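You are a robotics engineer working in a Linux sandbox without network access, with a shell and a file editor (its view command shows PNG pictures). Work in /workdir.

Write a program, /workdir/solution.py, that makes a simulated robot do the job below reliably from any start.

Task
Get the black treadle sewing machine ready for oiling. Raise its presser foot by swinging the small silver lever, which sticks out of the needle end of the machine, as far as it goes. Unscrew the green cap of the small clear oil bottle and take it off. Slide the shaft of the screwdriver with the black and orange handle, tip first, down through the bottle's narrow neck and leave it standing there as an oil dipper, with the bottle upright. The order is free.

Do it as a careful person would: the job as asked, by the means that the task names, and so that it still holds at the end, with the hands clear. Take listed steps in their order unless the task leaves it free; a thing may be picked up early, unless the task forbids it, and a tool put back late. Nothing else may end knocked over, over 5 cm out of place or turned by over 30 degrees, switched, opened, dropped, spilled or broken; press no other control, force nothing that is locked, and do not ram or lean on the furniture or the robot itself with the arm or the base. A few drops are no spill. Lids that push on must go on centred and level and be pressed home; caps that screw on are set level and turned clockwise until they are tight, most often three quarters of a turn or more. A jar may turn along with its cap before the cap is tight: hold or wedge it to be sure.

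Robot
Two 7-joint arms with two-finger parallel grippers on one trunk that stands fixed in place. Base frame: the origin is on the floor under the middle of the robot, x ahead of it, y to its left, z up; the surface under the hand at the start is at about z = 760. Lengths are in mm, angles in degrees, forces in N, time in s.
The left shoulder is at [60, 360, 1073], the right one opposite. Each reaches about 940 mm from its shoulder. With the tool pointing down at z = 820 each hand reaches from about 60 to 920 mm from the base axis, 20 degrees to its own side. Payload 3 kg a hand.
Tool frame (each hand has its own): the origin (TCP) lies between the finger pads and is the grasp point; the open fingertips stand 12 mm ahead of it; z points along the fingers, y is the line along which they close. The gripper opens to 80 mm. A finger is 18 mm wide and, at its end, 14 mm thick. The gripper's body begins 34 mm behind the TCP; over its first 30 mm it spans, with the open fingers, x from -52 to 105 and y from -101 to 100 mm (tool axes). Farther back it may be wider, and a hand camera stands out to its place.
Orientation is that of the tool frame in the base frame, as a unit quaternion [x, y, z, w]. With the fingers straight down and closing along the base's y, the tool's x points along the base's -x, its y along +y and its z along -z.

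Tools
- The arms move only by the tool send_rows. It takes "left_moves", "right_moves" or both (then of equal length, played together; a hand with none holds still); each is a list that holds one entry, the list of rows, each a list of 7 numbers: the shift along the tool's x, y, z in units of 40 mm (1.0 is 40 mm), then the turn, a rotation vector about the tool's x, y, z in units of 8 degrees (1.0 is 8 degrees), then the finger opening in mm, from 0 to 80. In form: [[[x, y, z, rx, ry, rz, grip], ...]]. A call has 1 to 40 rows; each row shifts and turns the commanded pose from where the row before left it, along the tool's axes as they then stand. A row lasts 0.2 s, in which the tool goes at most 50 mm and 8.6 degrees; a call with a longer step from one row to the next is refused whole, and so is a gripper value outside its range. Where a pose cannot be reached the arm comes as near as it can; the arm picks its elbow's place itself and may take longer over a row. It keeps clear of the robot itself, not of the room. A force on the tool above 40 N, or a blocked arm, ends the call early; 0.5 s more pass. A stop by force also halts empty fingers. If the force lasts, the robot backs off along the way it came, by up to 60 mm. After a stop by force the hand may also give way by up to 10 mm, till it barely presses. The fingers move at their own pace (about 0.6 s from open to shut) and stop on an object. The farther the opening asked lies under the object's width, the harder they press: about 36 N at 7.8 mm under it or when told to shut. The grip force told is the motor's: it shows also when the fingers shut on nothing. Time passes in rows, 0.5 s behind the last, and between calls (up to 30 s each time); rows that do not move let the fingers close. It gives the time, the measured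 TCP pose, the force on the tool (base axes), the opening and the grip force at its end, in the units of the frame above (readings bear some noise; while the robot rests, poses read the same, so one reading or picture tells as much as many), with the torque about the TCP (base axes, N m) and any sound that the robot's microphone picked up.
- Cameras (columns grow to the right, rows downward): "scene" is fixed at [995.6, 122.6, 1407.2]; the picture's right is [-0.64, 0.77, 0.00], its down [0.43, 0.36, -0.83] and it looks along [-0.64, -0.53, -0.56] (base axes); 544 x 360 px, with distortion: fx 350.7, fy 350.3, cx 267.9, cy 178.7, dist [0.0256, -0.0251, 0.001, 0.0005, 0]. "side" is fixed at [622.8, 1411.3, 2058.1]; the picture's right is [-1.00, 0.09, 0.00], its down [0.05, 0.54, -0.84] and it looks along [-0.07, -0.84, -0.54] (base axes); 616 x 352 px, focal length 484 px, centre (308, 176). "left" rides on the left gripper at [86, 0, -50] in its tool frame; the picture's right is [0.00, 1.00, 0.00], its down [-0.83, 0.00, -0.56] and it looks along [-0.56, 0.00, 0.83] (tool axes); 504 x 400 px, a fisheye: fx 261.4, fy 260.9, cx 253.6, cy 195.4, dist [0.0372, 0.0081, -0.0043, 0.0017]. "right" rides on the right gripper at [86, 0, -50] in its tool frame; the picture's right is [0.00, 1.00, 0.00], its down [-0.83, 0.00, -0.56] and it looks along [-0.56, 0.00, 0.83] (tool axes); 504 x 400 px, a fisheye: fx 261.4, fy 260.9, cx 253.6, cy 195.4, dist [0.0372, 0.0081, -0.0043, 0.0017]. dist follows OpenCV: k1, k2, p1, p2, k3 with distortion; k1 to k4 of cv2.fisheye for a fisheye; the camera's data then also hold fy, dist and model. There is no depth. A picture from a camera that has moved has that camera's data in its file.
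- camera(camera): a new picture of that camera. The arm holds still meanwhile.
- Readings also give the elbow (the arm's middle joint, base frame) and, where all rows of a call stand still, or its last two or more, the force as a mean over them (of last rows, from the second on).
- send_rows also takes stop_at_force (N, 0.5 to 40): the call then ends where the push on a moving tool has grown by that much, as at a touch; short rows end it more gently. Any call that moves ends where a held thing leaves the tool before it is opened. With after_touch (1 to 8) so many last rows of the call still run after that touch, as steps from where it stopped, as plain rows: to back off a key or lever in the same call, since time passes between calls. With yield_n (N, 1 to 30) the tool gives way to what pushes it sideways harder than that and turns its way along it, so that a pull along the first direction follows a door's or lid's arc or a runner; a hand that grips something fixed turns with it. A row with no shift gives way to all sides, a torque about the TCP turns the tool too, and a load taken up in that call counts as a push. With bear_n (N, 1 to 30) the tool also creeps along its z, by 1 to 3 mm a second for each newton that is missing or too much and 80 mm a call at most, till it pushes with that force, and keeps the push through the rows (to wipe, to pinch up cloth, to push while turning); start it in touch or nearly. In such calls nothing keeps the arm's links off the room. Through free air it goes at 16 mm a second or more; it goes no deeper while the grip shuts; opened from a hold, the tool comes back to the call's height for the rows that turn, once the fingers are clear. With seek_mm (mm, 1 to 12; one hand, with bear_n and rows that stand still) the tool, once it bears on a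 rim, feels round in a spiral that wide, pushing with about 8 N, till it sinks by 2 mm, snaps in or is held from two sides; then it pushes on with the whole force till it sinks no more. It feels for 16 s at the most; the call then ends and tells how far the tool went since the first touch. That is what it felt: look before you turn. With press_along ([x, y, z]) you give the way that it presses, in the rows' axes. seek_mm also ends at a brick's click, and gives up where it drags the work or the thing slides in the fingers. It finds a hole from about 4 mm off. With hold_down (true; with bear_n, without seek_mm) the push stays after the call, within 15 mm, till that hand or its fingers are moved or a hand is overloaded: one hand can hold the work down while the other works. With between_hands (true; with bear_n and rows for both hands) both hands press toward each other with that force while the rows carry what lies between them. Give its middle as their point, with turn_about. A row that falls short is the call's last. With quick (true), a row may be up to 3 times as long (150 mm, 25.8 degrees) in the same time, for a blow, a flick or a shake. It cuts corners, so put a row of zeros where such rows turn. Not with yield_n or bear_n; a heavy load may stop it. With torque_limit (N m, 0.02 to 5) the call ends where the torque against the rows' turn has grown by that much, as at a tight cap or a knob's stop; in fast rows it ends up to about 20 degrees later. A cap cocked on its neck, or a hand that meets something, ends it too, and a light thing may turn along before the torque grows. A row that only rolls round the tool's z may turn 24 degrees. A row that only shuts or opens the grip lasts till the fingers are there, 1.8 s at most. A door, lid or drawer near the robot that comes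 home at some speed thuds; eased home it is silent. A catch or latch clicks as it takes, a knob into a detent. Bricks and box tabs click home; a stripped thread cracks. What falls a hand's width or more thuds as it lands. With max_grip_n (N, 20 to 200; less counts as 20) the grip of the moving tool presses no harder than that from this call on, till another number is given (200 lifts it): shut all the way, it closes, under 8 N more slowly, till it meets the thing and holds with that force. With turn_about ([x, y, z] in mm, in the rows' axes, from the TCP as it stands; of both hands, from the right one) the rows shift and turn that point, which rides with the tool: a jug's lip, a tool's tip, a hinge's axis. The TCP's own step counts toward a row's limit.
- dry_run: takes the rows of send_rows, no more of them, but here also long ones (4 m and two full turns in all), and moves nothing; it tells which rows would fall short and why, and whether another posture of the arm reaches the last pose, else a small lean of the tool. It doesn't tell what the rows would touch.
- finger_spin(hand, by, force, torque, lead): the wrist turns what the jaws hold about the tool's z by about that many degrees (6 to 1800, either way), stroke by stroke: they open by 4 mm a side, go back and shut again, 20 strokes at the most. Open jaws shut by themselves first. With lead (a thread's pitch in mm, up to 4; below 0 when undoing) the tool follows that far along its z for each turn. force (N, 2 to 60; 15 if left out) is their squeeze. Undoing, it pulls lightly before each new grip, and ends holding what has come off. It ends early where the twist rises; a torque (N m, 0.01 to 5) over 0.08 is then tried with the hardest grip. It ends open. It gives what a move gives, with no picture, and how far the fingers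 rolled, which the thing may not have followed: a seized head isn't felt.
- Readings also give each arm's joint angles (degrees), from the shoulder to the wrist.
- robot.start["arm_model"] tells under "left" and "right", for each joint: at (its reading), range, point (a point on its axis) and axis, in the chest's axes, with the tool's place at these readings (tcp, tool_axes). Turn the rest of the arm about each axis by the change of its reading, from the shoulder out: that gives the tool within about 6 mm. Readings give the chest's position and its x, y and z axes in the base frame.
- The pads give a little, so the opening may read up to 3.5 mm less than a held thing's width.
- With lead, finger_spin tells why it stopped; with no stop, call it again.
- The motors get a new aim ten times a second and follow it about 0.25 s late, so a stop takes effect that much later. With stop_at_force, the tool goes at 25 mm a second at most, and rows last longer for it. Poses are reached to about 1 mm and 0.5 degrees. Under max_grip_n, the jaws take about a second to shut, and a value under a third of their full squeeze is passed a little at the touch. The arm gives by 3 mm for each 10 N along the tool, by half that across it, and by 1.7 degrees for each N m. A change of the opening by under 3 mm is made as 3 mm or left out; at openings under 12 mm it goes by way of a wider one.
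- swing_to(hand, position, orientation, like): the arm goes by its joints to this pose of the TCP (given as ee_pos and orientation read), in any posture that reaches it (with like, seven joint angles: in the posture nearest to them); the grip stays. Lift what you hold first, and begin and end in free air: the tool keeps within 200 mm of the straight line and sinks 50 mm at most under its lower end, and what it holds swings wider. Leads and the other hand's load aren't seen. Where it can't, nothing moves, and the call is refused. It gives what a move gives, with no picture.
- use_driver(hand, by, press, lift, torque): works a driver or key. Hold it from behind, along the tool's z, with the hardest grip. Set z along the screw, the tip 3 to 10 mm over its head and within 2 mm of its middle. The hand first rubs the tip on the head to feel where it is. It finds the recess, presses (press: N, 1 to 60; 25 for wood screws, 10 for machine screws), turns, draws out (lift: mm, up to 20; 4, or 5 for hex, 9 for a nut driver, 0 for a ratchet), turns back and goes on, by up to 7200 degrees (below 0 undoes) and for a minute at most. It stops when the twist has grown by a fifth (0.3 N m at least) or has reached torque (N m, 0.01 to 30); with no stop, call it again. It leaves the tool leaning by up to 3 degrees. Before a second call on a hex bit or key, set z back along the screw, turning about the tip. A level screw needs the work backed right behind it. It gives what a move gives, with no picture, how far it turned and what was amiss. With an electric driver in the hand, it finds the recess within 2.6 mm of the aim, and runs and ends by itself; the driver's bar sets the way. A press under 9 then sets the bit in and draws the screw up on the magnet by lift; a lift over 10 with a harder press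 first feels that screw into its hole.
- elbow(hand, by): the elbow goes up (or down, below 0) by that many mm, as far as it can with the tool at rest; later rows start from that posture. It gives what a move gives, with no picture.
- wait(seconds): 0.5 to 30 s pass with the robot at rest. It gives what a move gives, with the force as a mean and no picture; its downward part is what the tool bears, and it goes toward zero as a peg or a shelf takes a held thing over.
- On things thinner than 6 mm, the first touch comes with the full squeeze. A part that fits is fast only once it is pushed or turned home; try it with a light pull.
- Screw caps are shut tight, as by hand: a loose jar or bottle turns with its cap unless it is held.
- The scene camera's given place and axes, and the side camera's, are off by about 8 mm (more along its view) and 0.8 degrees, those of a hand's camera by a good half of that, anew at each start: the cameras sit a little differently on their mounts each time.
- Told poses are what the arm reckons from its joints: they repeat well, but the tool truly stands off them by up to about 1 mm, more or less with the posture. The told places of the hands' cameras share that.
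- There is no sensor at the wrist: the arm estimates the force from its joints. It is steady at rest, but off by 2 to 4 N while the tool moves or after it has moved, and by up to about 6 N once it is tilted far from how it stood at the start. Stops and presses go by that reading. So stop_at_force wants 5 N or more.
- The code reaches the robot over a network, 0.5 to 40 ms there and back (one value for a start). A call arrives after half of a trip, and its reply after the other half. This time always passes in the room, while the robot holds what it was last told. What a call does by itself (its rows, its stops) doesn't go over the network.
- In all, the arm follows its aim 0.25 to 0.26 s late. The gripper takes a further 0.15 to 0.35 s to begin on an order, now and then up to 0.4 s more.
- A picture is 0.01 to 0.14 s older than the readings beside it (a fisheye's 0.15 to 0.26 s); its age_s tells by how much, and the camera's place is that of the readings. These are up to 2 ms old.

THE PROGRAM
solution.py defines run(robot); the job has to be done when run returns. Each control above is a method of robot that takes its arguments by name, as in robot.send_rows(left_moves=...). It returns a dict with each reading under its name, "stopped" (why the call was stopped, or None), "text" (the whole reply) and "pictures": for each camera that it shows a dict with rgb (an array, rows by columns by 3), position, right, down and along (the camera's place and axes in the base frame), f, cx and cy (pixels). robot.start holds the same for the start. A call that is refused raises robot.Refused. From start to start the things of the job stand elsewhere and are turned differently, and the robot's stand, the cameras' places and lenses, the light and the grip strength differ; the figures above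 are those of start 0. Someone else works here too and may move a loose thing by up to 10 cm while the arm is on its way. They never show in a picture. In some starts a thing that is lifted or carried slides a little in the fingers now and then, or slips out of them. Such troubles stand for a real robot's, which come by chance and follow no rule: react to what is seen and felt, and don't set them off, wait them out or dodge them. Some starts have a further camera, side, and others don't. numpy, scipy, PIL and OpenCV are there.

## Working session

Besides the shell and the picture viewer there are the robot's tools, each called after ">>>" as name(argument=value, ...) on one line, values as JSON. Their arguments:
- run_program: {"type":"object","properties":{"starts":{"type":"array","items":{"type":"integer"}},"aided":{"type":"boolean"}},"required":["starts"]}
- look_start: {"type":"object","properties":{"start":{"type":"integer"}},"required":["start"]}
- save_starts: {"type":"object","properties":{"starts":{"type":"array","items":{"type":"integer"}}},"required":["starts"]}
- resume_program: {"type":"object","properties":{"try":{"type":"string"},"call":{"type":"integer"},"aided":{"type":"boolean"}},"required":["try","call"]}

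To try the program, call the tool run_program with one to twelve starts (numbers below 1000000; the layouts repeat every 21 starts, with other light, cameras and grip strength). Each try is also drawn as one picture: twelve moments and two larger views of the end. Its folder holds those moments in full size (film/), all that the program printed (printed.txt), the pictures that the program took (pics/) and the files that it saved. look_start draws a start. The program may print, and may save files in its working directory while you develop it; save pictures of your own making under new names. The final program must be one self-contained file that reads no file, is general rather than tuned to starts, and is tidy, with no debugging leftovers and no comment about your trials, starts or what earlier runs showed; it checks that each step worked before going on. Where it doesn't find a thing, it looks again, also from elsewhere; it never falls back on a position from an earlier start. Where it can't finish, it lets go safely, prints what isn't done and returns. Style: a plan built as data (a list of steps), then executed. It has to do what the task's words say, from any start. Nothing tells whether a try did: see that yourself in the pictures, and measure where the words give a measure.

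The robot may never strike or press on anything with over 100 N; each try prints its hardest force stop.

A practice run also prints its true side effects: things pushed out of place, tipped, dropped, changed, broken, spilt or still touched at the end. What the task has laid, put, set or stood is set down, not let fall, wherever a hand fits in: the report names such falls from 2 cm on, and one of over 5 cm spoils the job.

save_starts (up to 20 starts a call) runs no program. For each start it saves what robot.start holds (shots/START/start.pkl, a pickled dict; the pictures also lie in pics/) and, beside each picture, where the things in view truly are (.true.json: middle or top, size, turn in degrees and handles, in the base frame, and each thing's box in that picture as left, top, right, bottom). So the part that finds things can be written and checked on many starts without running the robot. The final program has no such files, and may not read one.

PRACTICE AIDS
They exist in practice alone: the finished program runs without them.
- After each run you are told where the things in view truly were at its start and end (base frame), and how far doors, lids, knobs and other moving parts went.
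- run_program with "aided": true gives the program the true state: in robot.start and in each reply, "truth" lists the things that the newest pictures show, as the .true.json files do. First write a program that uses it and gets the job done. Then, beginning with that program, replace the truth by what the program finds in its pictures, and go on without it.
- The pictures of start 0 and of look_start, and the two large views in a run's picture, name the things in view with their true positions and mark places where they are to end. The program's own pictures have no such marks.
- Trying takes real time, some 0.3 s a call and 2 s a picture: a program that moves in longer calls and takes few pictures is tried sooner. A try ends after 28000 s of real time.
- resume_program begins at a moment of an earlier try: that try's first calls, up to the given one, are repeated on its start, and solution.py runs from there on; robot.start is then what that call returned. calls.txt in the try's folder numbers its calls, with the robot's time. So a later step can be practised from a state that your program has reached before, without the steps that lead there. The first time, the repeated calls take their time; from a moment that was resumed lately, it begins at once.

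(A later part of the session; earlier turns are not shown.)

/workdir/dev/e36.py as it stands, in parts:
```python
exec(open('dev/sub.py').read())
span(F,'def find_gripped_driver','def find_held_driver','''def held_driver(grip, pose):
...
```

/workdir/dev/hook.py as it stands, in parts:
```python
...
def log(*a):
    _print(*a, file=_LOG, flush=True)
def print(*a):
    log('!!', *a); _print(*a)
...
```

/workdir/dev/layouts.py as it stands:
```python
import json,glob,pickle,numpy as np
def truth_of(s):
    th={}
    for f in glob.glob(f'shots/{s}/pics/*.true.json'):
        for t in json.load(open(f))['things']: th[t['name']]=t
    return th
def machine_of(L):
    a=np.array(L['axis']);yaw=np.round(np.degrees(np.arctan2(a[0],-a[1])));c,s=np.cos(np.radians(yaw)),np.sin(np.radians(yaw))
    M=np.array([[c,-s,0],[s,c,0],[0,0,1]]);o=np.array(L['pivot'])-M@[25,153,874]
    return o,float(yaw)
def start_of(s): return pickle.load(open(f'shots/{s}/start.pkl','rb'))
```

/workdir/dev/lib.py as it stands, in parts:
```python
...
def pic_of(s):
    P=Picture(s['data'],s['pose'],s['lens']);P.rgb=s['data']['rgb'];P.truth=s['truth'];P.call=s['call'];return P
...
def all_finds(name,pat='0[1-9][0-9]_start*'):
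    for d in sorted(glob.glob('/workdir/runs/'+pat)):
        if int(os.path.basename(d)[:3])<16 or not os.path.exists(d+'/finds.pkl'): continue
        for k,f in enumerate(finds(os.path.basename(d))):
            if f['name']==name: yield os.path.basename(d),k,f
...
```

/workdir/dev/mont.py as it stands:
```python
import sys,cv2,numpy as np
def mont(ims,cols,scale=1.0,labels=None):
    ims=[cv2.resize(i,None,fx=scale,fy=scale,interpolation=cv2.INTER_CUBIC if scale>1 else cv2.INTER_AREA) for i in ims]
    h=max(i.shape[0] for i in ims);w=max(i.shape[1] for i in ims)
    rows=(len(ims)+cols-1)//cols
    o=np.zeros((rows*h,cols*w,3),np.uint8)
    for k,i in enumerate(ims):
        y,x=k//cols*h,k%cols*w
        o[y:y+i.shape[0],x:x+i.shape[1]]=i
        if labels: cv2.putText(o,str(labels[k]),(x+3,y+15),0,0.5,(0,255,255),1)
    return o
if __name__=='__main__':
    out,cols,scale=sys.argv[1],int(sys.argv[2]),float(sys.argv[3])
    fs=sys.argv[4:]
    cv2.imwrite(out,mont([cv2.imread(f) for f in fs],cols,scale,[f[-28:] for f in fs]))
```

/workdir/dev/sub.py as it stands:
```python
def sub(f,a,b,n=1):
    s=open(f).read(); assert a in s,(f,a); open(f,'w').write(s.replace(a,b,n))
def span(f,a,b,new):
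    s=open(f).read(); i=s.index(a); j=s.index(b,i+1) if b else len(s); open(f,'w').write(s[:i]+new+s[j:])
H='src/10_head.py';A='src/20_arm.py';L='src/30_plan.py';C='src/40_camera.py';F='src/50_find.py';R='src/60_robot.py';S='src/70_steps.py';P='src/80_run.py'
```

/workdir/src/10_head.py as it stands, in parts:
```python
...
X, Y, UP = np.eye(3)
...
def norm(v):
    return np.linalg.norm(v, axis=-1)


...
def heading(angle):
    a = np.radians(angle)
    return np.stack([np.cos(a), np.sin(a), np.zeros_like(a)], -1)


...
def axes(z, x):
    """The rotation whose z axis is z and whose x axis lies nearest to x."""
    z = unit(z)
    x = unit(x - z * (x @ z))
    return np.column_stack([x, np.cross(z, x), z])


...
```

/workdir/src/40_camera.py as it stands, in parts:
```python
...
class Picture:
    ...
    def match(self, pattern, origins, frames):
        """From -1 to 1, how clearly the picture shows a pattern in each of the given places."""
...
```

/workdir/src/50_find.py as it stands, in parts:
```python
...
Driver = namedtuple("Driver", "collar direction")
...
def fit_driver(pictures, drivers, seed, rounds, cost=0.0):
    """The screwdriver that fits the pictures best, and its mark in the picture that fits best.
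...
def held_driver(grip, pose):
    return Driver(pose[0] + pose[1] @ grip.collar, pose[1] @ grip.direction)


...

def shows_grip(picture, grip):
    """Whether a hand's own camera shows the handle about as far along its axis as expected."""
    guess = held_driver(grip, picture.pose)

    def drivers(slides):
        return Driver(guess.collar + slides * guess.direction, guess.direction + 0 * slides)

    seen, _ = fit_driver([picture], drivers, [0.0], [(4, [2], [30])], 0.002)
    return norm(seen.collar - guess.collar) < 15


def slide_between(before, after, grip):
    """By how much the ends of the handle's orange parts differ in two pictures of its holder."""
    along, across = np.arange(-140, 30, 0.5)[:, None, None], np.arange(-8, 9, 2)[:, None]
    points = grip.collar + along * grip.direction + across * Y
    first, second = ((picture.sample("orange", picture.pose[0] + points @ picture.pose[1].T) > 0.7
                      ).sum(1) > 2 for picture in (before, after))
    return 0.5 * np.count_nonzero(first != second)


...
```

>>> run_program(starts=[27,40,32,24,34,22,25,26,28,30,31,33], aided=true)

```text
start 27: the program ran to its end; ended at 272 s after 159 calls; force stops 0; side effects: none; picture: runs/021_start27/film.png
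truly, at the start (base frame, mm): treadle machine foot lever middle [815.0, -248.0, 885.0], turned to 0.0 degrees (shut 0.0, open 50.0); hair oil bottle middle [682.0, -416.0, 835.0], turned -112.0 degrees; cross screwdriver middle [731.0, -113.0, 775.0], turned -149.0 degrees; thread cop middle [609.0, -568.0, 921.0], turned -90.0 degrees; thread cop middle [654.0, -546.0, 921.0], turned -90.0 degrees; hair oil cap middle [682.0, -416.0, 908.0], turned -112.0 degrees; thread cop middle [610.0, -563.0, 876.0], turned -90.0 degrees; thread cop middle [650.0, -596.0, 921.0], turned -90.0 degrees; thread cop middle [658.0, -548.0, 876.0], turned -90.0 degrees; tall plastic jar middle [638.0, -570.0, 887.0], turned -90.0 degrees; thread cop middle [646.0, -598.0, 876.0], turned -90.0 degrees; thread cop middle [611.0, -559.0, 831.0], turned -90.0 degrees
truly, at the end (base frame, mm): treadle machine foot lever middle [823.0, -248.0, 847.0], turned to 50.0 degrees (shut 0.0, open 50.0); hair oil bottle middle [682.0, -420.0, 835.0], turned -112.0 degrees; cross screwdriver middle [677.0, -416.0, 909.0], turned 131.0 degrees; yellow leggings middle [614.0, 770.0, 1415.0], its own corners [[505.0, 793.0, 849.0], [790.0, 730.0, 931.0], [900.0, 711.0, 1507.0], [323.0, 850.0, 1331.0]], 5% lying open; thread cop middle [609.0, -568.0, 921.0], turned -90.0 degrees; thread cop middle [650.0, -596.0, 921.0], turned -90.0 degrees; thread cop middle [610.0, -563.0, 876.0], turned -90.0 degrees; thread cop middle [654.0, -546.0, 921.0], turned -90.0 degrees
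truly, parts that move: treadle machine foot lever turns from 0 (shut) to 50 (open) degrees: 0 at the start, 0 to 50 on the way, 50 at the end; treadle machine needle bar slides from 0 (shut) to 28 (open) mm: 0 at the start, 0 to 0 on the way, 0 at the end; treadle machine presser foot slides from 0 (shut) to 12 (open) mm: 0 at the start, 0 to 11.5 on the way, 11.5 at the end; treadle machine stitch dial turns from 0 (shut) to 140 (open) degrees: 0 at the start, 0 to 0 on the way, 0 at the end; treadle machine hand wheel turns from 0 (shut) to 360 (open) degrees: 0 at the start, 0 to 0 on the way, 0 at the end
The machine is ready for oiling.

start 40: the program ran to its end; ended at 190 s after 112 calls; force stops 0; side effects: none; picture: runs/021_start40/film.png
truly, at the start (base frame, mm): treadle machine foot lever middle [815.0, -148.0, 885.0], turned to 0.0 degrees (shut 0.0, open 50.0); hair oil bottle middle [673.0, -13.0, 835.0], turned -122.0 degrees; cross screwdriver middle [600.0, 0.0, 775.0], turned -90.0 degrees; hair oil cap middle [673.0, -13.0, 908.0], turned -122.0 degrees; thread cop middle [609.0, -468.0, 921.0], turned -90.0 degrees; thread cop middle [654.0, -446.0, 921.0], turned -90.0 degrees; thread cop middle [651.0, -496.0, 921.0], turned -90.0 degrees; thread cop middle [610.0, -463.0, 876.0], turned -90.0 degrees; thread cop middle [658.0, -448.0, 876.0], turned -90.0 degrees
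truly, at the end (base frame, mm): treadle machine foot lever middle [823.0, -148.0, 847.0], turned to 50.0 degrees (shut 0.0, open 50.0); hair oil bottle middle [672.0, -13.0, 835.0], turned -122.0 degrees; cross screwdriver middle [667.0, -13.0, 909.0], turned 179.0 degrees; yellow leggings middle [614.0, 870.0, 1415.0], its own corners [[505.0, 893.0, 849.0], [790.0, 830.0, 931.0], [900.0, 811.0, 1507.0], [323.0, 950.0, 1331.0]], 5% lying open; thread cop middle [609.0, -468.0, 921.0], turned -90.0 degrees
truly, parts that move: treadle machine foot lever turns from 0 (shut) to 50 (open) degrees: 0 at the start, 0 to 50 on the way, 50 at the end; treadle machine needle bar slides from 0 (shut) to 28 (open) mm: 0 at the start, 0 to 0 on the way, 0 at the end; treadle machine presser foot slides from 0 (shut) to 12 (open) mm: 0 at the start, 0 to 11.5 on the way, 11.5 at the end; treadle machine stitch dial turns from 0 (shut) to 140 (open) degrees: 0 at the start, 0 to 0 on the way, 0 at the end; treadle machine hand wheel turns from 0 (shut) to 360 (open) degrees: 0 at the start, 0 to 0 on the way, 0 at the end
The machine is ready for oiling.

start 32: the program ran to its end; ended at 267 s after 159 calls; force stops 0; side effects: none; picture: runs/021_start32/film.png
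truly, at the start (base frame, mm): treadle machine foot lever middle [815.0, -148.0, 885.0], turned to 0.0 degrees (shut 0.0, open 50.0); hair oil bottle middle [637.0, -327.0, 835.0], turned -124.0 degrees; cross screwdriver middle [640.0, -31.0, 775.0], turned 68.0 degrees; thread cop middle [609.0, -468.0, 921.0], turned -90.0 degrees; hair oil cap middle [637.0, -327.0, 908.0], turned -124.0 degrees; thread cop middle [654.0, -446.0, 921.0], turned -90.0 degrees; thread cop middle [610.0, -463.0, 876.0], turned -90.0 degrees; thread cop middle [651.0, -496.0, 921.0], turned -90.0 degrees; tall plastic jar middle [638.0, -470.0, 887.0], turned -90.0 degrees; thread cop middle [658.0, -448.0, 876.0], turned -90.0 degrees; treadle machine needle bar middle [830.0, -185.0, 881.0], slid to 0.0 (shut 0.0, open 28.0); thread cop middle [611.0, -459.0, 831.0], turned -90.0 degrees; thread cop middle [647.0, -497.0, 876.0], turned -90.0 degrees; thread cop middle [661.0, -452.0, 831.0], turned -90.0 degrees; thread cop middle [642.0, -498.0, 831.0], turned -90.0 degrees; thread cop middle [613.0, -455.0, 786.0], turned -90.0 degrees
truly, at the end (base frame, mm): treadle machine foot lever middle [823.0, -148.0, 847.0], turned to 50.0 degrees (shut 0.0, open 50.0); hair oil bottle middle [641.0, -329.0, 835.0], turned -124.0 degrees; cross screwdriver middle [636.0, -325.0, 909.0], turned 139.0 degrees; thread cop middle [609.0, -468.0, 921.0], turned -90.0 degrees; thread cop middle [651.0, -496.0, 921.0], turned -90.0 degrees; thread cop middle [654.0, -446.0, 921.0], turned -90.0 degrees; thread cop middle [610.0, -463.0, 876.0], turned -90.0 degrees
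truly, parts that move: treadle machine foot lever turns from 0 (shut) to 50 (open) degrees: 0 at the start, 0 to 50 on the way, 50 at the end; treadle machine needle bar slides from 0 (shut) to 28 (open) mm: 0 at the start, 0 to 0 on the way, 0 at the end; treadle machine presser foot slides from 0 (shut) to 12 (open) mm: 0 at the start, 0 to 11.5 on the way, 11.5 at the end; treadle machine stitch dial turns from 0 (shut) to 140 (open) degrees: 0 at the start, 0 to 0 on the way, 0 at the end; treadle machine hand wheel turns from 0 (shut) to 360 (open) degrees: 0 at the start, 0 to 0 on the way, 0 at the end
The machine is ready for oiling.

start 24: the program ran to its end; ended at 188 s after 113 calls; force stops 0; side effects: none; picture: runs/021_start24/film.png
truly, at the start (base frame, mm): treadle machine foot lever middle [815.0, -148.0, 885.0], turned to 0.0 degrees (shut 0.0, open 50.0); hair oil bottle middle [694.0, -85.0, 835.0], turned -161.0 degrees; cross screwdriver middle [634.0, 27.0, 775.0], turned -156.0 degrees; thread cop middle [654.0, -446.0, 921.0], turned -90.0 degrees; thread cop middle [609.0, -468.0, 921.0], turned -90.0 degrees; thread cop middle [650.0, -496.0, 921.0], turned -90.0 degrees; thread cop middle [658.0, -448.0, 876.0], turned -90.0 degrees; thread cop middle [610.0, -463.0, 876.0], turned -90.0 degrees; hair oil cap middle [694.0, -85.0, 908.0], turned -161.0 degrees; tall plastic jar middle [638.0, -470.0, 887.0], turned -90.0 degrees; thread cop middle [646.0, -498.0, 876.0], turned -90.0 degrees; treadle machine needle bar middle [830.0, -185.0, 881.0], slid to 0.0 (shut 0.0, open 28.0); thread cop middle [661.0, -452.0, 831.0], turned -90.0 degrees; thread cop middle [611.0, -459.0, 831.0], turned -90.0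 degrees; treadle machine hand wheel middle [845.0, -501.0, 919.0], turned to 0.0 degrees (shut 0.0, open 360.0); thread cop middle [642.0, -498.0, 831.0], turned -90.0 degrees
truly, at the end (base frame, mm): treadle machine foot lever middle [823.0, -148.0, 847.0], turned to 50.0 degrees (shut 0.0, open 50.0); hair oil bottle middle [694.0, -85.0, 835.0], turned -162.0 degrees; cross screwdriver middle [689.0, -86.0, 909.0], turned -163.0 degrees; thread cop middle [609.0, -468.0, 921.0], turned -90.0 degrees
truly, parts that move: treadle machine foot lever turns from 0 (shut) to 50 (open) degrees: 0 at the start, 0 to 50 on the way, 50 at the end; treadle machine needle bar slides from 0 (shut) to 28 (open) mm: 0 at the start, 0 to 0 on the way, 0 at the end; treadle machine hand wheel turns from 0 (shut) to 360 (open) degrees: 0 at the start, 0 to 0 on the way, 0 at the end; treadle machine stitch dial turns from 0 (shut) to 140 (open) degrees: 0 at the start, 0 to 0 on the way, 0 at the end; treadle machine presser foot slides from 0 (shut) to 12 (open) mm: 0 at the start, 0 to 11.5 on the way, 11.5 at the end
The machine is ready for oiling.

start 34: the program ran to its end; ended at 236 s after 128 calls; force stops 0; side effects: none; picture: runs/021_start34/film.png
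truly, at the start (base frame, mm): treadle machine foot lever middle [815.0, -148.0, 885.0], turned to 0.0 degrees (shut 0.0, open 50.0); hair oil bottle middle [653.0, -80.0, 835.0], turned -148.0 degrees; cross screwdriver middle [774.0, -29.0, 775.0], turned 91.0 degrees; thread cop middle [609.0, -468.0, 921.0], turned -90.0 degrees; thread cop middle [654.0, -446.0, 921.0], turned -90.0 degrees; hair oil cap middle [653.0, -80.0, 908.0], turned -149.0 degrees; thread cop middle [651.0, -496.0, 921.0], turned -90.0 degrees; thread cop middle [610.0, -463.0, 876.0], turned -90.0 degrees; thread cop middle [658.0, -448.0, 876.0], turned -90.0 degrees; tall plastic jar middle [638.0, -470.0, 887.0], turned -90.0 degrees; thread cop middle [647.0, -497.0, 876.0], turned -90.0 degrees; thread cop middle [611.0, -459.0, 831.0], turned -90.0 degrees; tied bundle middle [834.0, 218.0, 798.0], turned -90.0 degrees; red sash middle [625.0, 266.0, 727.0], its own corners [[568.0, 319.0, 605.0], [566.0, 154.0, 761.0], [681.0, 135.0, 762.0], [680.0, 315.0, 627.0]], 54% lying open; thread cop middle [661.0, -452.0, 831.0], turned -90.0 degrees; thread cop middle [642.0, -498.0, 831.0], turned -90.0 degrees
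truly, at the end (base frame, mm): treadle machine foot lever middle [823.0, -148.0, 847.0], turned to 50.0 degrees (shut 0.0, open 50.0); hair oil bottle middle [652.0, -79.0, 835.0], turned -148.0 degrees; cross screwdriver middle [652.0, -72.0, 910.0], turned 92.0 degrees; thread cop middle [609.0, -468.0, 921.0], turned -90.0 degrees; yellow leggings middle [614.0, 870.0, 1415.0], its own corners [[505.0, 893.0, 849.0], [790.0, 830.0, 931.0], [900.0, 811.0, 1507.0], [323.0, 950.0, 1331.0]], 5% lying open; thread cop middle [651.0, -496.0, 921.0], turned -90.0 degrees; thread cop middle [654.0, -446.0, 921.0], turned -90.0 degrees; thread cop middle [610.0, -463.0, 876.0], turned -90.0 degrees; ikat stole middle [58.0, 1003.0, 1183.0], its own corners [[-119.0, 1038.0, 548.0], [227.0, 966.0, 595.0], [171.0, 975.0, 1078.0], [-54.0, 1035.0, 1006.0]], 2% lying open
truly, parts that move: treadle machine foot lever turns from 0 (shut) to 50 (open) degrees: 0 at the start, 0 to 50 on the way, 50 at the end; treadle machine needle bar slides from 0 (shut) to 28 (open) mm: 0 at the start, 0 to 0 on the way, 0 at the end; treadle machine stitch dial turns from 0 (shut) to 140 (open) degrees: 0 at the start, 0 to 0 on the way, 0 at the end; treadle machine presser foot slides from 0 (shut) to 12 (open) mm: 0 at the start, 0 to 11.5 on the way, 11.5 at the end; treadle machine hand wheel turns from 0 (shut) to 360 (open) degrees: 0 at the start, 0 to 0 on the way, 0 at the end
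The machine is ready for oiling.

start 22: the program ran to its end; ended at 265 s after 146 calls; force stops 0; side effects: none; picture: runs/021_start22/film.png
truly, at the start (base frame, mm): treadle machine foot lever middle [858.0, 224.0, 885.0], turned to 0.0 degrees (shut 0.0, open 50.0); hair oil bottle middle [733.0, 175.0, 835.0], turned -73.0 degrees; cross screwdriver middle [665.0, 276.0, 775.0], turned -163.0 degrees; hair oil cap middle [733.0, 175.0, 908.0], turned -73.0 degrees; tied bundle middle [613.0, 496.0, 798.0], turned -45.0 degrees; thread cop middle [938.0, -147.0, 921.0], turned -45.0 degrees; thread cop middle [955.0, -100.0, 921.0], turned -45.0 degrees; red sash middle [431.0, 382.0, 727.0], its own corners [[353.0, 379.0, 605.0], [469.0, 262.0, 761.0], [562.0, 329.0, 762.0], [435.0, 456.0, 627.0]], 54% lying open; thread cop middle [935.0, -144.0, 876.0], turned -45.0 degrees; thread cop middle [959.0, -99.0, 876.0], turned -45.0 degrees
truly, at the end (base frame, mm): treadle machine foot lever middle [863.0, 229.0, 847.0], turned to 50.0 degrees (shut 0.0, open 50.0); hair oil bottle middle [733.0, 174.0, 835.0], turned -73.0 degrees; cross screwdriver middle [732.0, 167.0, 910.0], turned -105.0 degrees; yellow leggings middle [-4.0, 801.0, 1415.0], its own corners [[-98.0, 741.0, 849.0], [148.0, 898.0, 931.0], [240.0, 963.0, 1507.0], [-267.0, 653.0, 1331.0]], 5% lying open
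truly, parts that move: treadle machine foot lever turns from 0 (shut) to 50 (open) degrees: 0 at the start, 0 to 50 on the way, 50 at the end; treadle machine needle bar slides from 0 (shut) to 28 (open) mm: 0 at the start, 0 to 0 on the way, 0 at the end; treadle machine presser foot slides from 0 (shut) to 12 (open) mm: 0 at the start, 0 to 11.5 on the way, 11.5 at the end; treadle machine stitch dial turns from 0 (shut) to 140 (open) degrees: 0 at the start, 0 to 0 on the way, 0 at the end; treadle machine hand wheel turns from 0 (shut) to 360 (open) degrees: 0 at the start, 0 to 0 on the way, 0 at the end
pick up the screwdriver: the screwdriver did not come between the fingers
pick up the screwdriver: the screwdriver is not where it was
The machine is ready for oiling.

start 25: the program ran to its end; ended at 201 s after 117 calls; force stops 0; side effects: none; picture: runs/021_start25/film.png
truly, at the start (base frame, mm): treadle machine foot lever middle [684.0, -399.0, 885.0], turned to 0.0 degrees (shut 0.0, open 50.0); hair oil bottle middle [503.0, -406.0, 835.0], turned -47.0 degrees; cross screwdriver middle [670.0, -179.0, 775.0], turned -86.0 degrees; thread cop middle [360.0, -495.0, 921.0], turned -135.0 degrees; thread cop middle [312.0, -478.0, 921.0], turned -135.0 degrees; thread cop middle [322.0, -528.0, 921.0], turned -135.0 degrees; hair oil cap middle [503.0, -406.0, 908.0], turned -47.0 degrees; thread cop middle [360.0, -499.0, 876.0], turned -135.0 degrees; thread cop middle [316.0, -476.0, 876.0], turned -135.0 degrees; thread cop middle [318.0, -526.0, 876.0], turned -135.0 degrees; tall plastic jar middle [331.0, -500.0, 887.0], turned -135.0 degrees; treadle machine hand wheel middle [455.0, -669.0, 919.0], turned to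 0.0 degrees (shut 0.0, open 360.0); thread cop middle [360.0, -504.0, 831.0], turned -135.0 degrees; thread cop middle [320.0, -474.0, 831.0], turned -135.0 degrees; thread cop middle [314.0, -524.0, 831.0], turned -135.0 degrees; treadle machine stitch dial middle [479.0, -585.0, 839.0], turned to 0.0 degrees (shut 0.0, open 140.0)
truly, at the end (base frame, mm): treadle machine foot lever middle [689.0, -404.0, 847.0], turned to 50.0 degrees (shut 0.0, open 50.0); hair oil bottle middle [503.0, -406.0, 835.0], turned -47.0 degrees; cross screwdriver middle [501.0, -401.0, 909.0], turned 118.0 degrees; thread cop middle [322.0, -528.0, 921.0], turned -135.0 degrees; thread cop middle [312.0, -478.0, 921.0], turned -135.0 degrees; thread cop middle [360.0, -495.0, 921.0], turned -135.0 degrees; thread cop middle [318.0, -526.0, 876.0], turned -135.0 degrees; treadle machine hand wheel middle [455.0, -669.0, 919.0], turned to 0.0 degrees (shut 0.0, open 360.0); thread cop middle [316.0, -476.0, 876.0], turned -135.0 degrees; tall plastic jar middle [331.0, -500.0, 887.0], turned -135.0 degrees; thread cop middle [360.0, -499.0, 876.0], turned -135.0 degrees; thread cop middle [314.0, -524.0, 831.0], turned -135.0 degrees; thread cop middle [360.0, -504.0, 831.0], turned -135.0 degrees; thread cop middle [320.0, -474.0, 831.0], turned -135.0 degrees
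truly, parts that move: treadle machine foot lever turns from 0 (shut) to 50 (open) degrees: 0 at the start, 0 to 50 on the way, 50 at the end; treadle machine hand wheel turns from 0 (shut) to 360 (open) degrees: 0 at the start, 0 to 0 on the way, 0 at the end; treadle machine stitch dial turns from 0 (shut) to 140 (open) degrees: 0 at the start, 0 to 0 on the way, 0 at the end; treadle machine needle bar slides from 0 (shut) to 28 (open) mm: 0 at the start, 0 to 0 on the way, 0 at the end; treadle machine presser foot slides from 0 (shut) to 12 (open) mm: 0 at the start, 0 to 11.5 on the way, 11.5 at the end
The machine is ready for oiling.

start 26: the program ran to its end; ended at 187 s after 106 calls; force stops 0; side effects: none; picture: runs/021_start26/film.png
truly, at the start (base frame, mm): treadle machine foot lever middle [858.0, 225.0, 885.0], turned to 0.0 degrees (shut 0.0, open 50.0); hair oil bottle middle [737.0, 50.0, 835.0], turned -48.0 degrees; cross screwdriver middle [662.0, 172.0, 775.0], turned 38.0 degrees; hair oil cap middle [737.0, 50.0, 908.0], turned -48.0 degrees; thread cop middle [938.0, -147.0, 921.0], turned -45.0 degrees; thread cop middle [955.0, -100.0, 921.0], turned -45.0 degrees; thread cop middle [936.0, -144.0, 876.0], turned -45.0 degrees; thread cop middle [987.0, -138.0, 921.0], turned -45.0 degrees; thread cop middle [959.0, -99.0, 876.0], turned -45.0 degrees; tall plastic jar middle [960.0, -128.0, 887.0], turned -45.0 degrees; thread cop middle [934.0, -140.0, 831.0], turned -45.0 degrees; thread cop middle [986.0, -142.0, 876.0], turned -45.0 degrees; tied bundle middle [613.0, 497.0, 798.0], turned -45.0 degrees
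truly, at the end (base frame, mm): treadle machine foot lever middle [863.0, 230.0, 847.0], turned to 50.0 degrees (shut 0.0, open 50.0); hair oil bottle middle [737.0, 51.0, 835.0], turned -49.0 degrees; cross screwdriver middle [737.0, 47.0, 909.0], turned -90.0 degrees; yellow leggings middle [-5.0, 801.0, 1415.0], its own corners [[-98.0, 740.0, 849.0], [148.0, 898.0, 931.0], [239.0, 963.0, 1507.0], [-267.0, 653.0, 1331.0]], 5% lying open
truly, parts that move: treadle machine foot lever turns from 0 (shut) to 50 (open) degrees: 0 at the start, 0 to 50 on the way, 50 at the end; treadle machine needle bar slides from 0 (shut) to 28 (open) mm: 0 at the start, 0 to 0 on the way, 0 at the end; treadle machine presser foot slides from 0 (shut) to 12 (open) mm: 0 at the start, 0 to 11.5 on the way, 11.5 at the end; treadle machine stitch dial turns from 0 (shut) to 140 (open) degrees: 0 at the start, 0 to 0 on the way, 0 at the end
The machine is ready for oiling.

start 28: the program ran to its end; ended at 191 s after 112 calls; force stops 0; side effects: none; picture: runs/021_start28/film.png
truly, at the start (base frame, mm): treadle machine foot lever middle [815.0, -148.0, 885.0], turned to 0.0 degrees (shut 0.0, open 50.0); hair oil bottle middle [633.0, -295.0, 835.0], turned -53.0 degrees; cross screwdriver middle [670.0, 39.0, 775.0], turned 41.0 degrees; thread cop middle [609.0, -468.0, 921.0], turned -90.0 degrees; thread cop middle [654.0, -446.0, 921.0], turned -90.0 degrees; thread cop middle [651.0, -496.0, 921.0], turned -90.0 degrees; thread cop middle [610.0, -463.0, 876.0], turned -90.0 degrees; hair oil cap middle [633.0, -295.0, 908.0], turned -53.0 degrees; thread cop middle [658.0, -448.0, 876.0], turned -90.0 degrees; thread cop middle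 [647.0, -497.0, 876.0], turned -90.0 degrees; tall plastic jar middle [638.0, -470.0, 887.0], turned -90.0 degrees; thread cop middle [611.0, -459.0, 831.0], turned -90.0 degrees; treadle machine needle bar middle [830.0, -185.0, 881.0], slid to 0.0 (shut 0.0, open 28.0); thread cop middle [642.0, -498.0, 831.0], turned -90.0 degrees; thread cop middle [661.0, -452.0, 831.0], turned -90.0 degrees; thread cop middle [613.0, -455.0, 786.0], turned -90.0 degrees
truly, at the end (base frame, mm): treadle machine foot lever middle [823.0, -148.0, 847.0], turned to 50.0 degrees (shut 0.0, open 50.0); hair oil bottle middle [633.0, -295.0, 835.0], turned -52.0 degrees; cross screwdriver middle [633.0, -291.0, 909.0], turned 87.0 degrees; thread cop middle [609.0, -468.0, 921.0], turned -90.0 degrees
truly, parts that move: treadle machine foot lever turns from 0 (shut) to 50 (open) degrees: 0 at the start, 0 to 50 on the way, 50 at the end; treadle machine needle bar slides from 0 (shut) to 28 (open) mm: 0 at the start, 0 to 0 on the way, 0 at the end; treadle machine presser foot slides from 0 (shut) to 12 (open) mm: 0 at the start, 0 to 11.5 on the way, 11.5 at the end; treadle machine stitch dial turns from 0 (shut) to 140 (open) degrees: 0 at the start, 0 to 0 on the way, 0 at the end; treadle machine hand wheel turns from 0 (shut) to 360 (open) degrees: 0 at the start, 0 to 0 on the way, 0 at the end
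The machine is ready for oiling.

start 30: the program ran to its end; ended at 182 s after 112 calls; force stops 0; side effects: none; picture: runs/021_start30/film.png
truly, at the start (base frame, mm): treadle machine foot lever middle [894.0, 260.0, 885.0], turned to 0.0 degrees (shut 0.0, open 50.0); hair oil bottle middle [764.0, 96.0, 835.0], turned 32.0 degrees; cross screwdriver middle [793.0, 301.0, 775.0], turned 170.0 degrees; hair oil cap middle [764.0, 96.0, 908.0], turned 32.0 degrees
truly, at the end (base frame, mm): treadle machine foot lever middle [899.0, 265.0, 847.0], turned to 50.0 degrees (shut 0.0, open 50.0); hair oil bottle middle [764.0, 96.0, 835.0], turned 31.0 degrees; cross screwdriver middle [762.0, 101.0, 910.0], turned 129.0 degrees
truly, parts that move: treadle machine foot lever turns from 0 (shut) to 50 (open) degrees: 0 at the start, 0 to 50 on the way, 50 at the end; treadle machine needle bar slides from 0 (shut) to 28 (open) mm: 0 at the start, 0 to 0 on the way, 0 at the end; treadle machine presser foot slides from 0 (shut) to 12 (open) mm: 0 at the start, 0 to 11.5 on the way, 11.5 at the end; treadle machine stitch dial turns from 0 (shut) to 140 (open) degrees: 0 at the start, 0 to 0 on the way, 0 at the end
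The machine is ready for oiling.

start 31: the program ran to its end; ended at 271 s after 154 calls; force stops 0; side effects: none; picture: runs/021_start31/film.png
truly, at the start (base frame, mm): treadle machine foot lever middle [815.0, -148.0, 885.0], turned to 0.0 degrees (shut 0.0, open 50.0); hair oil bottle middle [689.0, -144.0, 835.0], turned -111.0 degrees; cross screwdriver middle [647.0, 19.0, 775.0], turned -114.0 degrees; hair oil cap middle [689.0, -144.0, 908.0], turned -111.0 degrees; thread cop middle [609.0, -468.0, 921.0], turned -90.0 degrees; thread cop middle [654.0, -446.0, 921.0], turned -90.0 degrees; thread cop middle [610.0, -463.0, 876.0], turned -90.0 degrees; thread cop middle [650.0, -496.0, 921.0], turned -90.0 degrees; thread cop middle [658.0, -448.0, 876.0], turned -90.0 degrees; tall plastic jar middle [638.0, -470.0, 887.0], turned -90.0 degrees; thread cop middle [611.0, -459.0, 831.0], turned -90.0 degrees; thread cop middle [646.0, -498.0, 876.0], turned -90.0 degrees; thread cop middle [661.0, -452.0, 831.0], turned -90.0 degrees; tied bundle middle [834.0, 217.0, 798.0], turned -90.0 degrees; thread cop middle [642.0, -498.0, 831.0], turned -90.0 degrees; thread cop middle [613.0, -455.0, 786.0], turned -90.0 degrees
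truly, at the end (base frame, mm): treadle machine foot lever middle [823.0, -148.0, 847.0], turned to 50.0 degrees (shut 0.0, open 50.0); hair oil bottle middle [690.0, -145.0, 835.0], turned -111.0 degrees; cross screwdriver middle [684.0, -146.0, 909.0], turned 175.0 degrees; yellow leggings middle [614.0, 870.0, 1415.0], its own corners [[505.0, 893.0, 849.0], [790.0, 830.0, 931.0], [900.0, 811.0, 1507.0], [323.0, 950.0, 1331.0]], 5% lying open; thread cop middle [609.0, -468.0, 921.0], turned -90.0 degrees; thread cop middle [650.0, -496.0, 921.0], turned -90.0 degrees; thread cop middle [654.0, -446.0, 921.0], turned -90.0 degrees; thread cop middle [610.0, -463.0, 876.0], turned -90.0 degrees
truly, parts that move: treadle machine foot lever turns from 0 (shut) to 50 (open) degrees: 0 at the start, 0 to 50 on the way, 50 at the end; treadle machine needle bar slides from 0 (shut) to 28 (open) mm: 0 at the start, 0 to 0 on the way, 0 at the end; treadle machine presser foot slides from 0 (shut) to 12 (open) mm: 0 at the start, 0 to 11.5 on the way, 11.5 at the end; treadle machine stitch dial turns from 0 (shut) to 140 (open) degrees: 0 at the start, 0 to 0 on the way, 0 at the end; treadle machine hand wheel turns from 0 (shut) to 360 (open) degrees: 0 at the start, 0 to 0 on the way, 0 at the end
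stand the screwdriver in the bottle: the screwdriver slipped out of the left hand
The machine is ready for oiling.

start 33: the program ran to its end; ended at 229 s after 137 calls; force stops 0; side effects: none; picture: runs/021_start33/film.png
truly, at the start (base frame, mm): treadle machine foot lever middle [684.0, -399.0, 885.0], turned to 0.0 degrees (shut 0.0, open 50.0); hair oil bottle middle [515.0, -361.0, 835.0], turned -22.0 degrees; cross screwdriver middle [720.0, -283.0, 775.0], turned 73.0 degrees; thread cop middle [360.0, -495.0, 921.0], turned -135.0 degrees; thread cop middle [312.0, -478.0, 921.0], turned -135.0 degrees; thread cop middle [322.0, -528.0, 921.0], turned -135.0 degrees; thread cop middle [360.0, -499.0, 876.0], turned -135.0 degrees; hair oil cap middle [515.0, -361.0, 908.0], turned -22.0 degrees; thread cop middle [316.0, -476.0, 876.0], turned -135.0 degrees; tall plastic jar middle [331.0, -500.0, 887.0], turned -135.0 degrees; thread cop middle [318.0, -526.0, 876.0], turned -135.0 degrees; treadle machine hand wheel middle [455.0, -669.0, 919.0], turned to 0.0 degrees (shut 0.0, open 360.0); thread cop middle [360.0, -504.0, 831.0], turned -135.0 degrees; thread cop middle [320.0, -474.0, 831.0], turned -135.0 degrees; thread cop middle [314.0, -524.0, 831.0], turned -135.0 degrees; treadle machine stitch dial middle [479.0, -585.0, 839.0], turned to 0.0 degrees (shut 0.0, open 140.0)
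truly, at the end (base frame, mm): treadle machine foot lever middle [689.0, -404.0, 847.0], turned to 50.0 degrees (shut 0.0, open 50.0); hair oil bottle middle [515.0, -360.0, 835.0], turned -22.0 degrees; cross screwdriver middle [514.0, -356.0, 909.0], turned 114.0 degrees; thread cop middle [322.0, -528.0, 921.0], turned -135.0 degrees; thread cop middle [312.0, -478.0, 921.0], turned -135.0 degrees; thread cop middle [360.0, -495.0, 921.0], turned -135.0 degrees; treadle machine hand wheel middle [455.0, -669.0, 919.0], turned to 0.0 degrees (shut 0.0, open 360.0); thread cop middle [318.0, -526.0, 876.0], turned -135.0 degrees; thread cop middle [316.0, -476.0, 876.0], turned -135.0 degrees; tall plastic jar middle [331.0, -500.0, 887.0], turned -135.0 degrees; thread cop middle [360.0, -499.0, 876.0], turned -135.0 degrees; thread cop middle [314.0, -524.0, 831.0], turned -135.0 degrees; thread cop middle [360.0, -504.0, 831.0], turned -135.0 degrees; thread cop middle [320.0, -474.0, 831.0], turned -135.0 degrees
truly, parts that move: treadle machine foot lever turns from 0 (shut) to 50 (open) degrees: 0 at the start, 0 to 50 on the way, 50 at the end; treadle machine hand wheel turns from 0 (shut) to 360 (open) degrees: 0 at the start, 0 to 0 on the way, 0 at the end; treadle machine stitch dial turns from 0 (shut) to 140 (open) degrees: 0 at the start, 0 to 0 on the way, 0 at the end; treadle machine needle bar slides from 0 (shut) to 28 (open) mm: 0 at the start, 0 to 0 on the way, 0 at the end; treadle machine presser foot slides from 0 (shut) to 12 (open) mm: 0 at the start, 0 to 11.5 on the way, 11.5 at the end
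pick up the screwdriver: the screwdriver did not come between the fingers
pick up the screwdriver: the screwdriver is not where it was
The machine is ready for oiling.
```

```bash
cd /workdir; cat > dev/errs.py <<'E'
import sys,re,glob,collections,numpy as np
E=collections.defaultdict(list)
for d in sorted(glob.glob('/workdir/runs/'+sys.argv[1])):
    for l in open(d+'/log.txt'):
        m=re.match(r"\s+> (find_\w+) (\d+) (.*)",l)
        if m:
            if m[3].startswith('None'): E[m[1]].append((999,d[-11:],m[2])); continue
            a=re.findall(r'array\(\[([^\]]*)\]',m[3])
            E[m[1]].append((round(float(np.linalg.norm([float(x) for x in a[0].split(',')][:2])),1),d[-11:],m[2]))
        m=re.match(r"\s+> slide (\d+) ([\d.]+)",l)
        if m: E['slide'].append((float(m[2]),d[-11:],m[1]))
        if 'truth B' in l and not 'tilt 0' in l and not 'tilt 1' in l: E['tilt'].append((1,d[-11:],''))
for k,v in E.items():
    print(k,len(v),'median',np.median([x[0] for x in v]),[f'{a}:{b.split("start")[1]}#{c}' for a,b,c in sorted(v)[::-1][:6]])
E
python3 dev/errs.py '021*'; for s in 22 33; do echo "### $s"; cut -c1-150 runs/021_start$s/log.txt | grep -v ' swing ' | sed -n '/== pick up/,/== stand/p' | head -24; done
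```

```text
find_machine 24 median 2.75 ['10.1:30#0', '5.9:34#0', '5.7:27#4', '5.6:27#0', '4.8:26#0', '4.5:32#0']
find_cap 52 median 2.9 ['999:40#6', '8.1:25#5', '7.9:34#1', '7.2:32#7', '6.8:24#4', '6.7:32#1']
find_lying_driver 34 median 2.1500000000000004 ['999:27#2', '6.1:34#2', '5.6:27#3', '5.2:30#2', '4.9:25#10', '3.8:33#12']
find_neck 45 median 0.9 ['3.0:22#9', '3.0:22#8', '3.0:22#7', '2.5:26#8', '2.5:26#7', '2.4:26#9']
find_open_bottle 28 median 2.25 ['7.4:32#22', '7.3:27#23', '5.8:32#12', '4.8:33#17', '4.5:28#15', '4.5:27#20']
slide 12 median 3.5 ['30.0:34#14', '14.0:40#13', '10.5:26#13', '5.5:33#15', '5.0:27#21', '4.5:31#21']
find_held_driver 12 median 1.65 ['7.5:22#17', '3.6:25#14', '3.4:26#14', '3.1:34#15', '2.7:27#22', '2.1:32#21']
find_dipper 13 median 3.1 ['999:31#12', '9.7:32#23', '6.6:22#19', '4.5:27#24', '4.4:26#16', '4.0:40#16']
### 22
== pick up the screwdriver
   travel the screwdriver 3 best 66
77 132.5 R890 l send_ 2  [743.4 301.4 884.8] w 79.9 F [-1.4  0.7  0.7]   
79 133.5 R897 l camer   [743.4 301.4 884.8] w 79.9 F [-1.4  0.7  0.7]   
   > find_lying_driver 10 ('err', array([-1.3, -1. , -0.9]), 'tip', array([-0.7, -2.9, -0.9]))
80 135.1 R907 l send_ 4  [729.2 295.5 811.1] w 47.9 F [-0.5  0.9  0.9]   
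      truth D [700.0, 231.0, 768.0] yaw -163.0 tilt 165  [[753.0, 248.0, 775.0]]
81 136.6 R921 l send_ 7 9 [726.7 295.  798.8] w 47.9 F [-0.6  0.   0.4]  stopped in row 5 (left hand): the force on the tool changed by as much as was
      truth D [699.0, 233.0, 768.0] yaw -162.0 tilt 157  [[753.0, 250.0, 775.0]]
82 138.1 R933 l send_ 2  [726.8 294.8 798.5] w 0.0 F [-0.6  1.  -1.1]   
!! pick up the screwdriver: the screwdriver did not come between the fingers
== pick up the screwdriver
   travel the screwdriver 2 best 72
83 140.1 R947 l send_ 2  [726.9 294.7 798.8] w 47.6 F [-1.   0.9  0. ]   
84 142.0 R962 l send_ 7  [741.8 300.  884.3] w 47.6 F [-0.4  0.6 -0.7]   
86 144.6 R981 l send_ 2  [758.9 305.3 879.6] w 79.6 F [-0.4  0.4 -0.8]   
88 145.6 R991 l camer   [758.9 305.3 879.7] w 79.6 F [-0.5  0.5 -0.8]   
   > find_lying_driver 11 ('err', array([-0.2,  1.6, -0.9]), 'tip', array([-0.9,  4.2, -0.9]))
!! pick up the screwdriver: the screwdriver is not where it was
== clear the hands
== pick up the screwdriver
   travel the screwdriver 8 best 56
95 185.8 R1290 l camer   [763.6 282.6 889. ] w 79.6 F [-1.1  1.5  1.2]   
   > find_lying_driver 12 ('err', array([ 0.4,  0.1, -0.9]), 'tip', array([ 0.2,  0.7, -0.9]))
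### 33
== pick up the screwdriver
   travel the screwdriver 3 best 35
79 143.0 R921 r send_ 2  [ 708.4 -318.7  884.8] w 79.7 F [-0.3 -2.1 -0.8]   
81 144.1 R928 r camer   [ 708.4 -318.7  884.9] w 79.7 F [-0.3 -2.1 -0.9]   
   > find_lying_driver 10 ('err', array([ 0.9,  1.9, -0.9]), 'tip', array([ 2.4,  1.5, -0.9]))
82 145.6 R938 r send_ 4  [ 709.7 -317.   809.8] w 47.7 F [-0.6 -1.2 -0.8]   
      truth D [707.0, -225.0, 775.0] yaw 73.0 tilt 1  [[690.0, -279.0, 775.0]]
83 147.1 R947 r send_ 7 9 [ 710.7 -318.   798.3] w 47.7 F [ 1.3 -0.7  1.2]  stopped in row 5 (right hand): the force on the tool changed by as much as
      truth D [717.0, -221.0, 776.0] yaw 60.0 tilt 22  [[689.0, -269.0, 775.0]]
84 148.8 R960 r send_ 2  [ 709.3 -316.7  797.6] w 0.0 F [1.7 0.5 0.3]   
!! pick up the screwdriver: the screwdriver did not come between the fingers
== pick up the screwdriver
   travel the screwdriver 3 best 39
85 151.0 R976 r send_ 2  [ 709.3 -316.7  797.6] w 48.4 F [1.9 0.5 0.4]   
      truth D [724.0, -225.0, 775.0] yaw 51.0 tilt 22  [[688.0, -269.0, 775.0]]
86 152.9 R990 r send_ 7  [ 708.9 -315.9  884. ] w 48.4 F [-0.7 -0.2 -1.3]   
88 155.0 R1005 r send_ 2  [ 710.2 -317.2  885.1] w 80.0 F [-0.2 -0.5  0. ]   
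90 156.0 R1015 r camer   [ 710.2 -317.2  885.2] w 80.0 F [-0.3 -0.5  0.1]   
   > find_lying_driver 11 ('err', array([-0.7,  2.2, -0.9]), 'tip', array([-2.9,  4. , -0.9]))
!! pick up the screwdriver: the screwdriver is not where it was
== clear the hands
== pick up the screwdriver
   travel the screwdriver 10 best 90
98 168.7 R1112 r camer   [ 692.8 -262.2  885.6] w 80.0 F [ 0.6 -0.2 -1. ]   
```

```bash
cd /workdir && cat > dev/t51.py <<'E'
from lib import *
rng=np.random.default_rng(0)
for run,k,f in all_finds('shows'):
    P=pic_of(f['pictures'][0]); grip=Driver(*f['args'][0]); guess=held_driver(grip,P.pose)
    def mark(guess):
        drivers=lambda s: Driver(guess.collar+s*guess.direction,guess.direction+0*s)
        seen,m=fit_driver([P],drivers,[0.0],[(4,[2],[30])],0.002)
        return round(float(m),2),round(float(norm(seen.collar-guess.collar)))
    fal=[mark(Driver(guess.collar+heading(rng.uniform(0,360))*rng.uniform(30,100),guess.direction)) for _ in range(30)]
    print(run[4:],k,mark(guess),'along %.0f side %d'%(grip.collar@grip.direction,np.sign(grip.direction[0])),'false max',max([m for m,s in fal if s<15],default=0))
E
python3 dev/t51.py
```

```text
start10 12 (0.58, 4) along 39 side -1 false max 0.1
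start11 13 (0.13, 2) along 62 side -1 false max 0.19
start11 18 (0.36, 5) along 62 side -1 false max 0.13
start12 12 (0.35, 6) along 39 side 1 false max 0.12
start14 9 (0.47, 0) along 50 side 1 false max 0.14
start14 14 (0.46, 2) along 62 side 1 false max 0.15
start16 12 (0.46, 3) along 38 side 1 false max 0.11
start17 9 (0.58, 0) along 38 side -1 false max 0.23
start18 13 (0.39, 2) along 62 side 1 false max 0.07
start20 11 (0.46, 1) along 50 side 1 false max 0.13
start9 9 (0.29, 0) along 14 side 1 false max 0.13
start9 14 (0.34, 2) along 14 side 1 false max 0.08
start9 16 (0.47, 1) along 39 side 1 false max 0.18
start0 9 (0.46, 1) along 50 side -1 false max 0.09
start12 9 (0.37, 7) along 38 side 1 false max 0.07
start13 10 (0.58, 1) along 37 side -1 false max 0.21
start15 9 (0.46, 0) along 62 side -1 false max 0.17
start15 14 (0.42, 0) along 50 side -1 false max 0.25
start19 9 (0.39, 1) along 63 side -1 false max 0.15
start2 9 (0.37, 5) along 62 side 1 false max 0.09
start20 9 (0.49, 1) along 63 side 1 false max 0.08
start3 11 (0.36, 1) along 50 side -1 false max 0.1
start6 15 (0.57, 2) along 50 side -1 false max 0.04
start8 9 (0.41, 3) along 50 side -1 false max 0.12
start22 14 (0.45, 0) along 50 side 1 false max 0.08
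start24 11 (0.13, 4) along 63 side -1 false max 0.13
start25 11 (0.23, 2) along 63 side -1 false max 0.11
start26 11 (0.39, 1) along 63 side -1 false max 0.14
start27 19 (0.56, 2) along 50 side -1 false max 0.23
start28 11 (0.42, 4) along 50 side -1 false max 0.22
start30 11 (0.41, 4) along 37 side 1 false max 0.16
start31 11 (0.47, 4) along 50 side -1 false max 0.19
start31 19 (0.4, 4) along 62 side -1 false max 0.07
start32 18 (0.48, 4) along 62 side -1 false max 0.18
start33 13 (0.49, 1) along 50 side -1 false max 0.19
start34 12 (0.59, 5) along 37 side -1 false max 0.09
start40 11 (0.44, 3) along 62 side -1 false max 0.16
```

```bash
cd /workdir && python3 - <<'E'
exec(open('dev/sub.py').read())
span(F,'def shows_grip','def slide_between','''def shows_driver(picture, guess):
    """Whether a picture from close by shows the screwdriver about where it should be."""
    def drivers(shifts):
        return Driver(guess.collar + shifts @ axes(guess.direction, UP).T, guess.direction + 0 * shifts)

    seen, mark = fit_driver([picture], drivers, np.zeros(3), [(4, (2, 2, 2), (1, 3, 30))], 0.002)
    return mark > 0.3 and norm(seen.collar - guess.collar) < 15


''')
E
cat > dev/t51.py <<'E'
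from lib import *
rng=np.random.default_rng(0);o=[]
for run,k,f in all_finds('shows'):
    P=pic_of(f['pictures'][0]); grip=Driver(*f['args'][0]); guess=held_driver(grip,P.pose)
    def mark(guess):
        drivers=lambda s: Driver(guess.collar+s@axes(guess.direction,UP).T,guess.direction+0*s)
        seen,m=fit_driver([P],drivers,np.zeros(3),[(4,(2,2,2),(1,3,30))],0.002)
        return round(float(m),2),round(float(norm(seen.collar-guess.collar)))
    fal=[mark(Driver(guess.collar+heading(rng.uniform(0,360))*rng.uniform(30,100),guess.direction)) for _ in range(30)]
    o.append((*mark(guess),max([m for m,s in fal if s<15],default=0)))
print(sorted(o)[:10], sorted(x[1] for x in o)[-5:], sorted(x[2] for x in o)[-8:])
E
python3 dev/t51.py
```

```text
[(0.17, 37, 0.24), (0.2, 3, 0.15), (0.25, 6, 0.15), (0.34, 3, 0.11), (0.34, 5, 0.21), (0.37, 3, 0.16), (0.37, 4, 0.14), (0.37, 18, 0.2), (0.38, 2, 0.19), (0.38, 2, 0.25)] [5, 6, 6, 18, 37] [0.22, 0.23, 0.24, 0.24, 0.25, 0.25, 0.3, 0.3]
```

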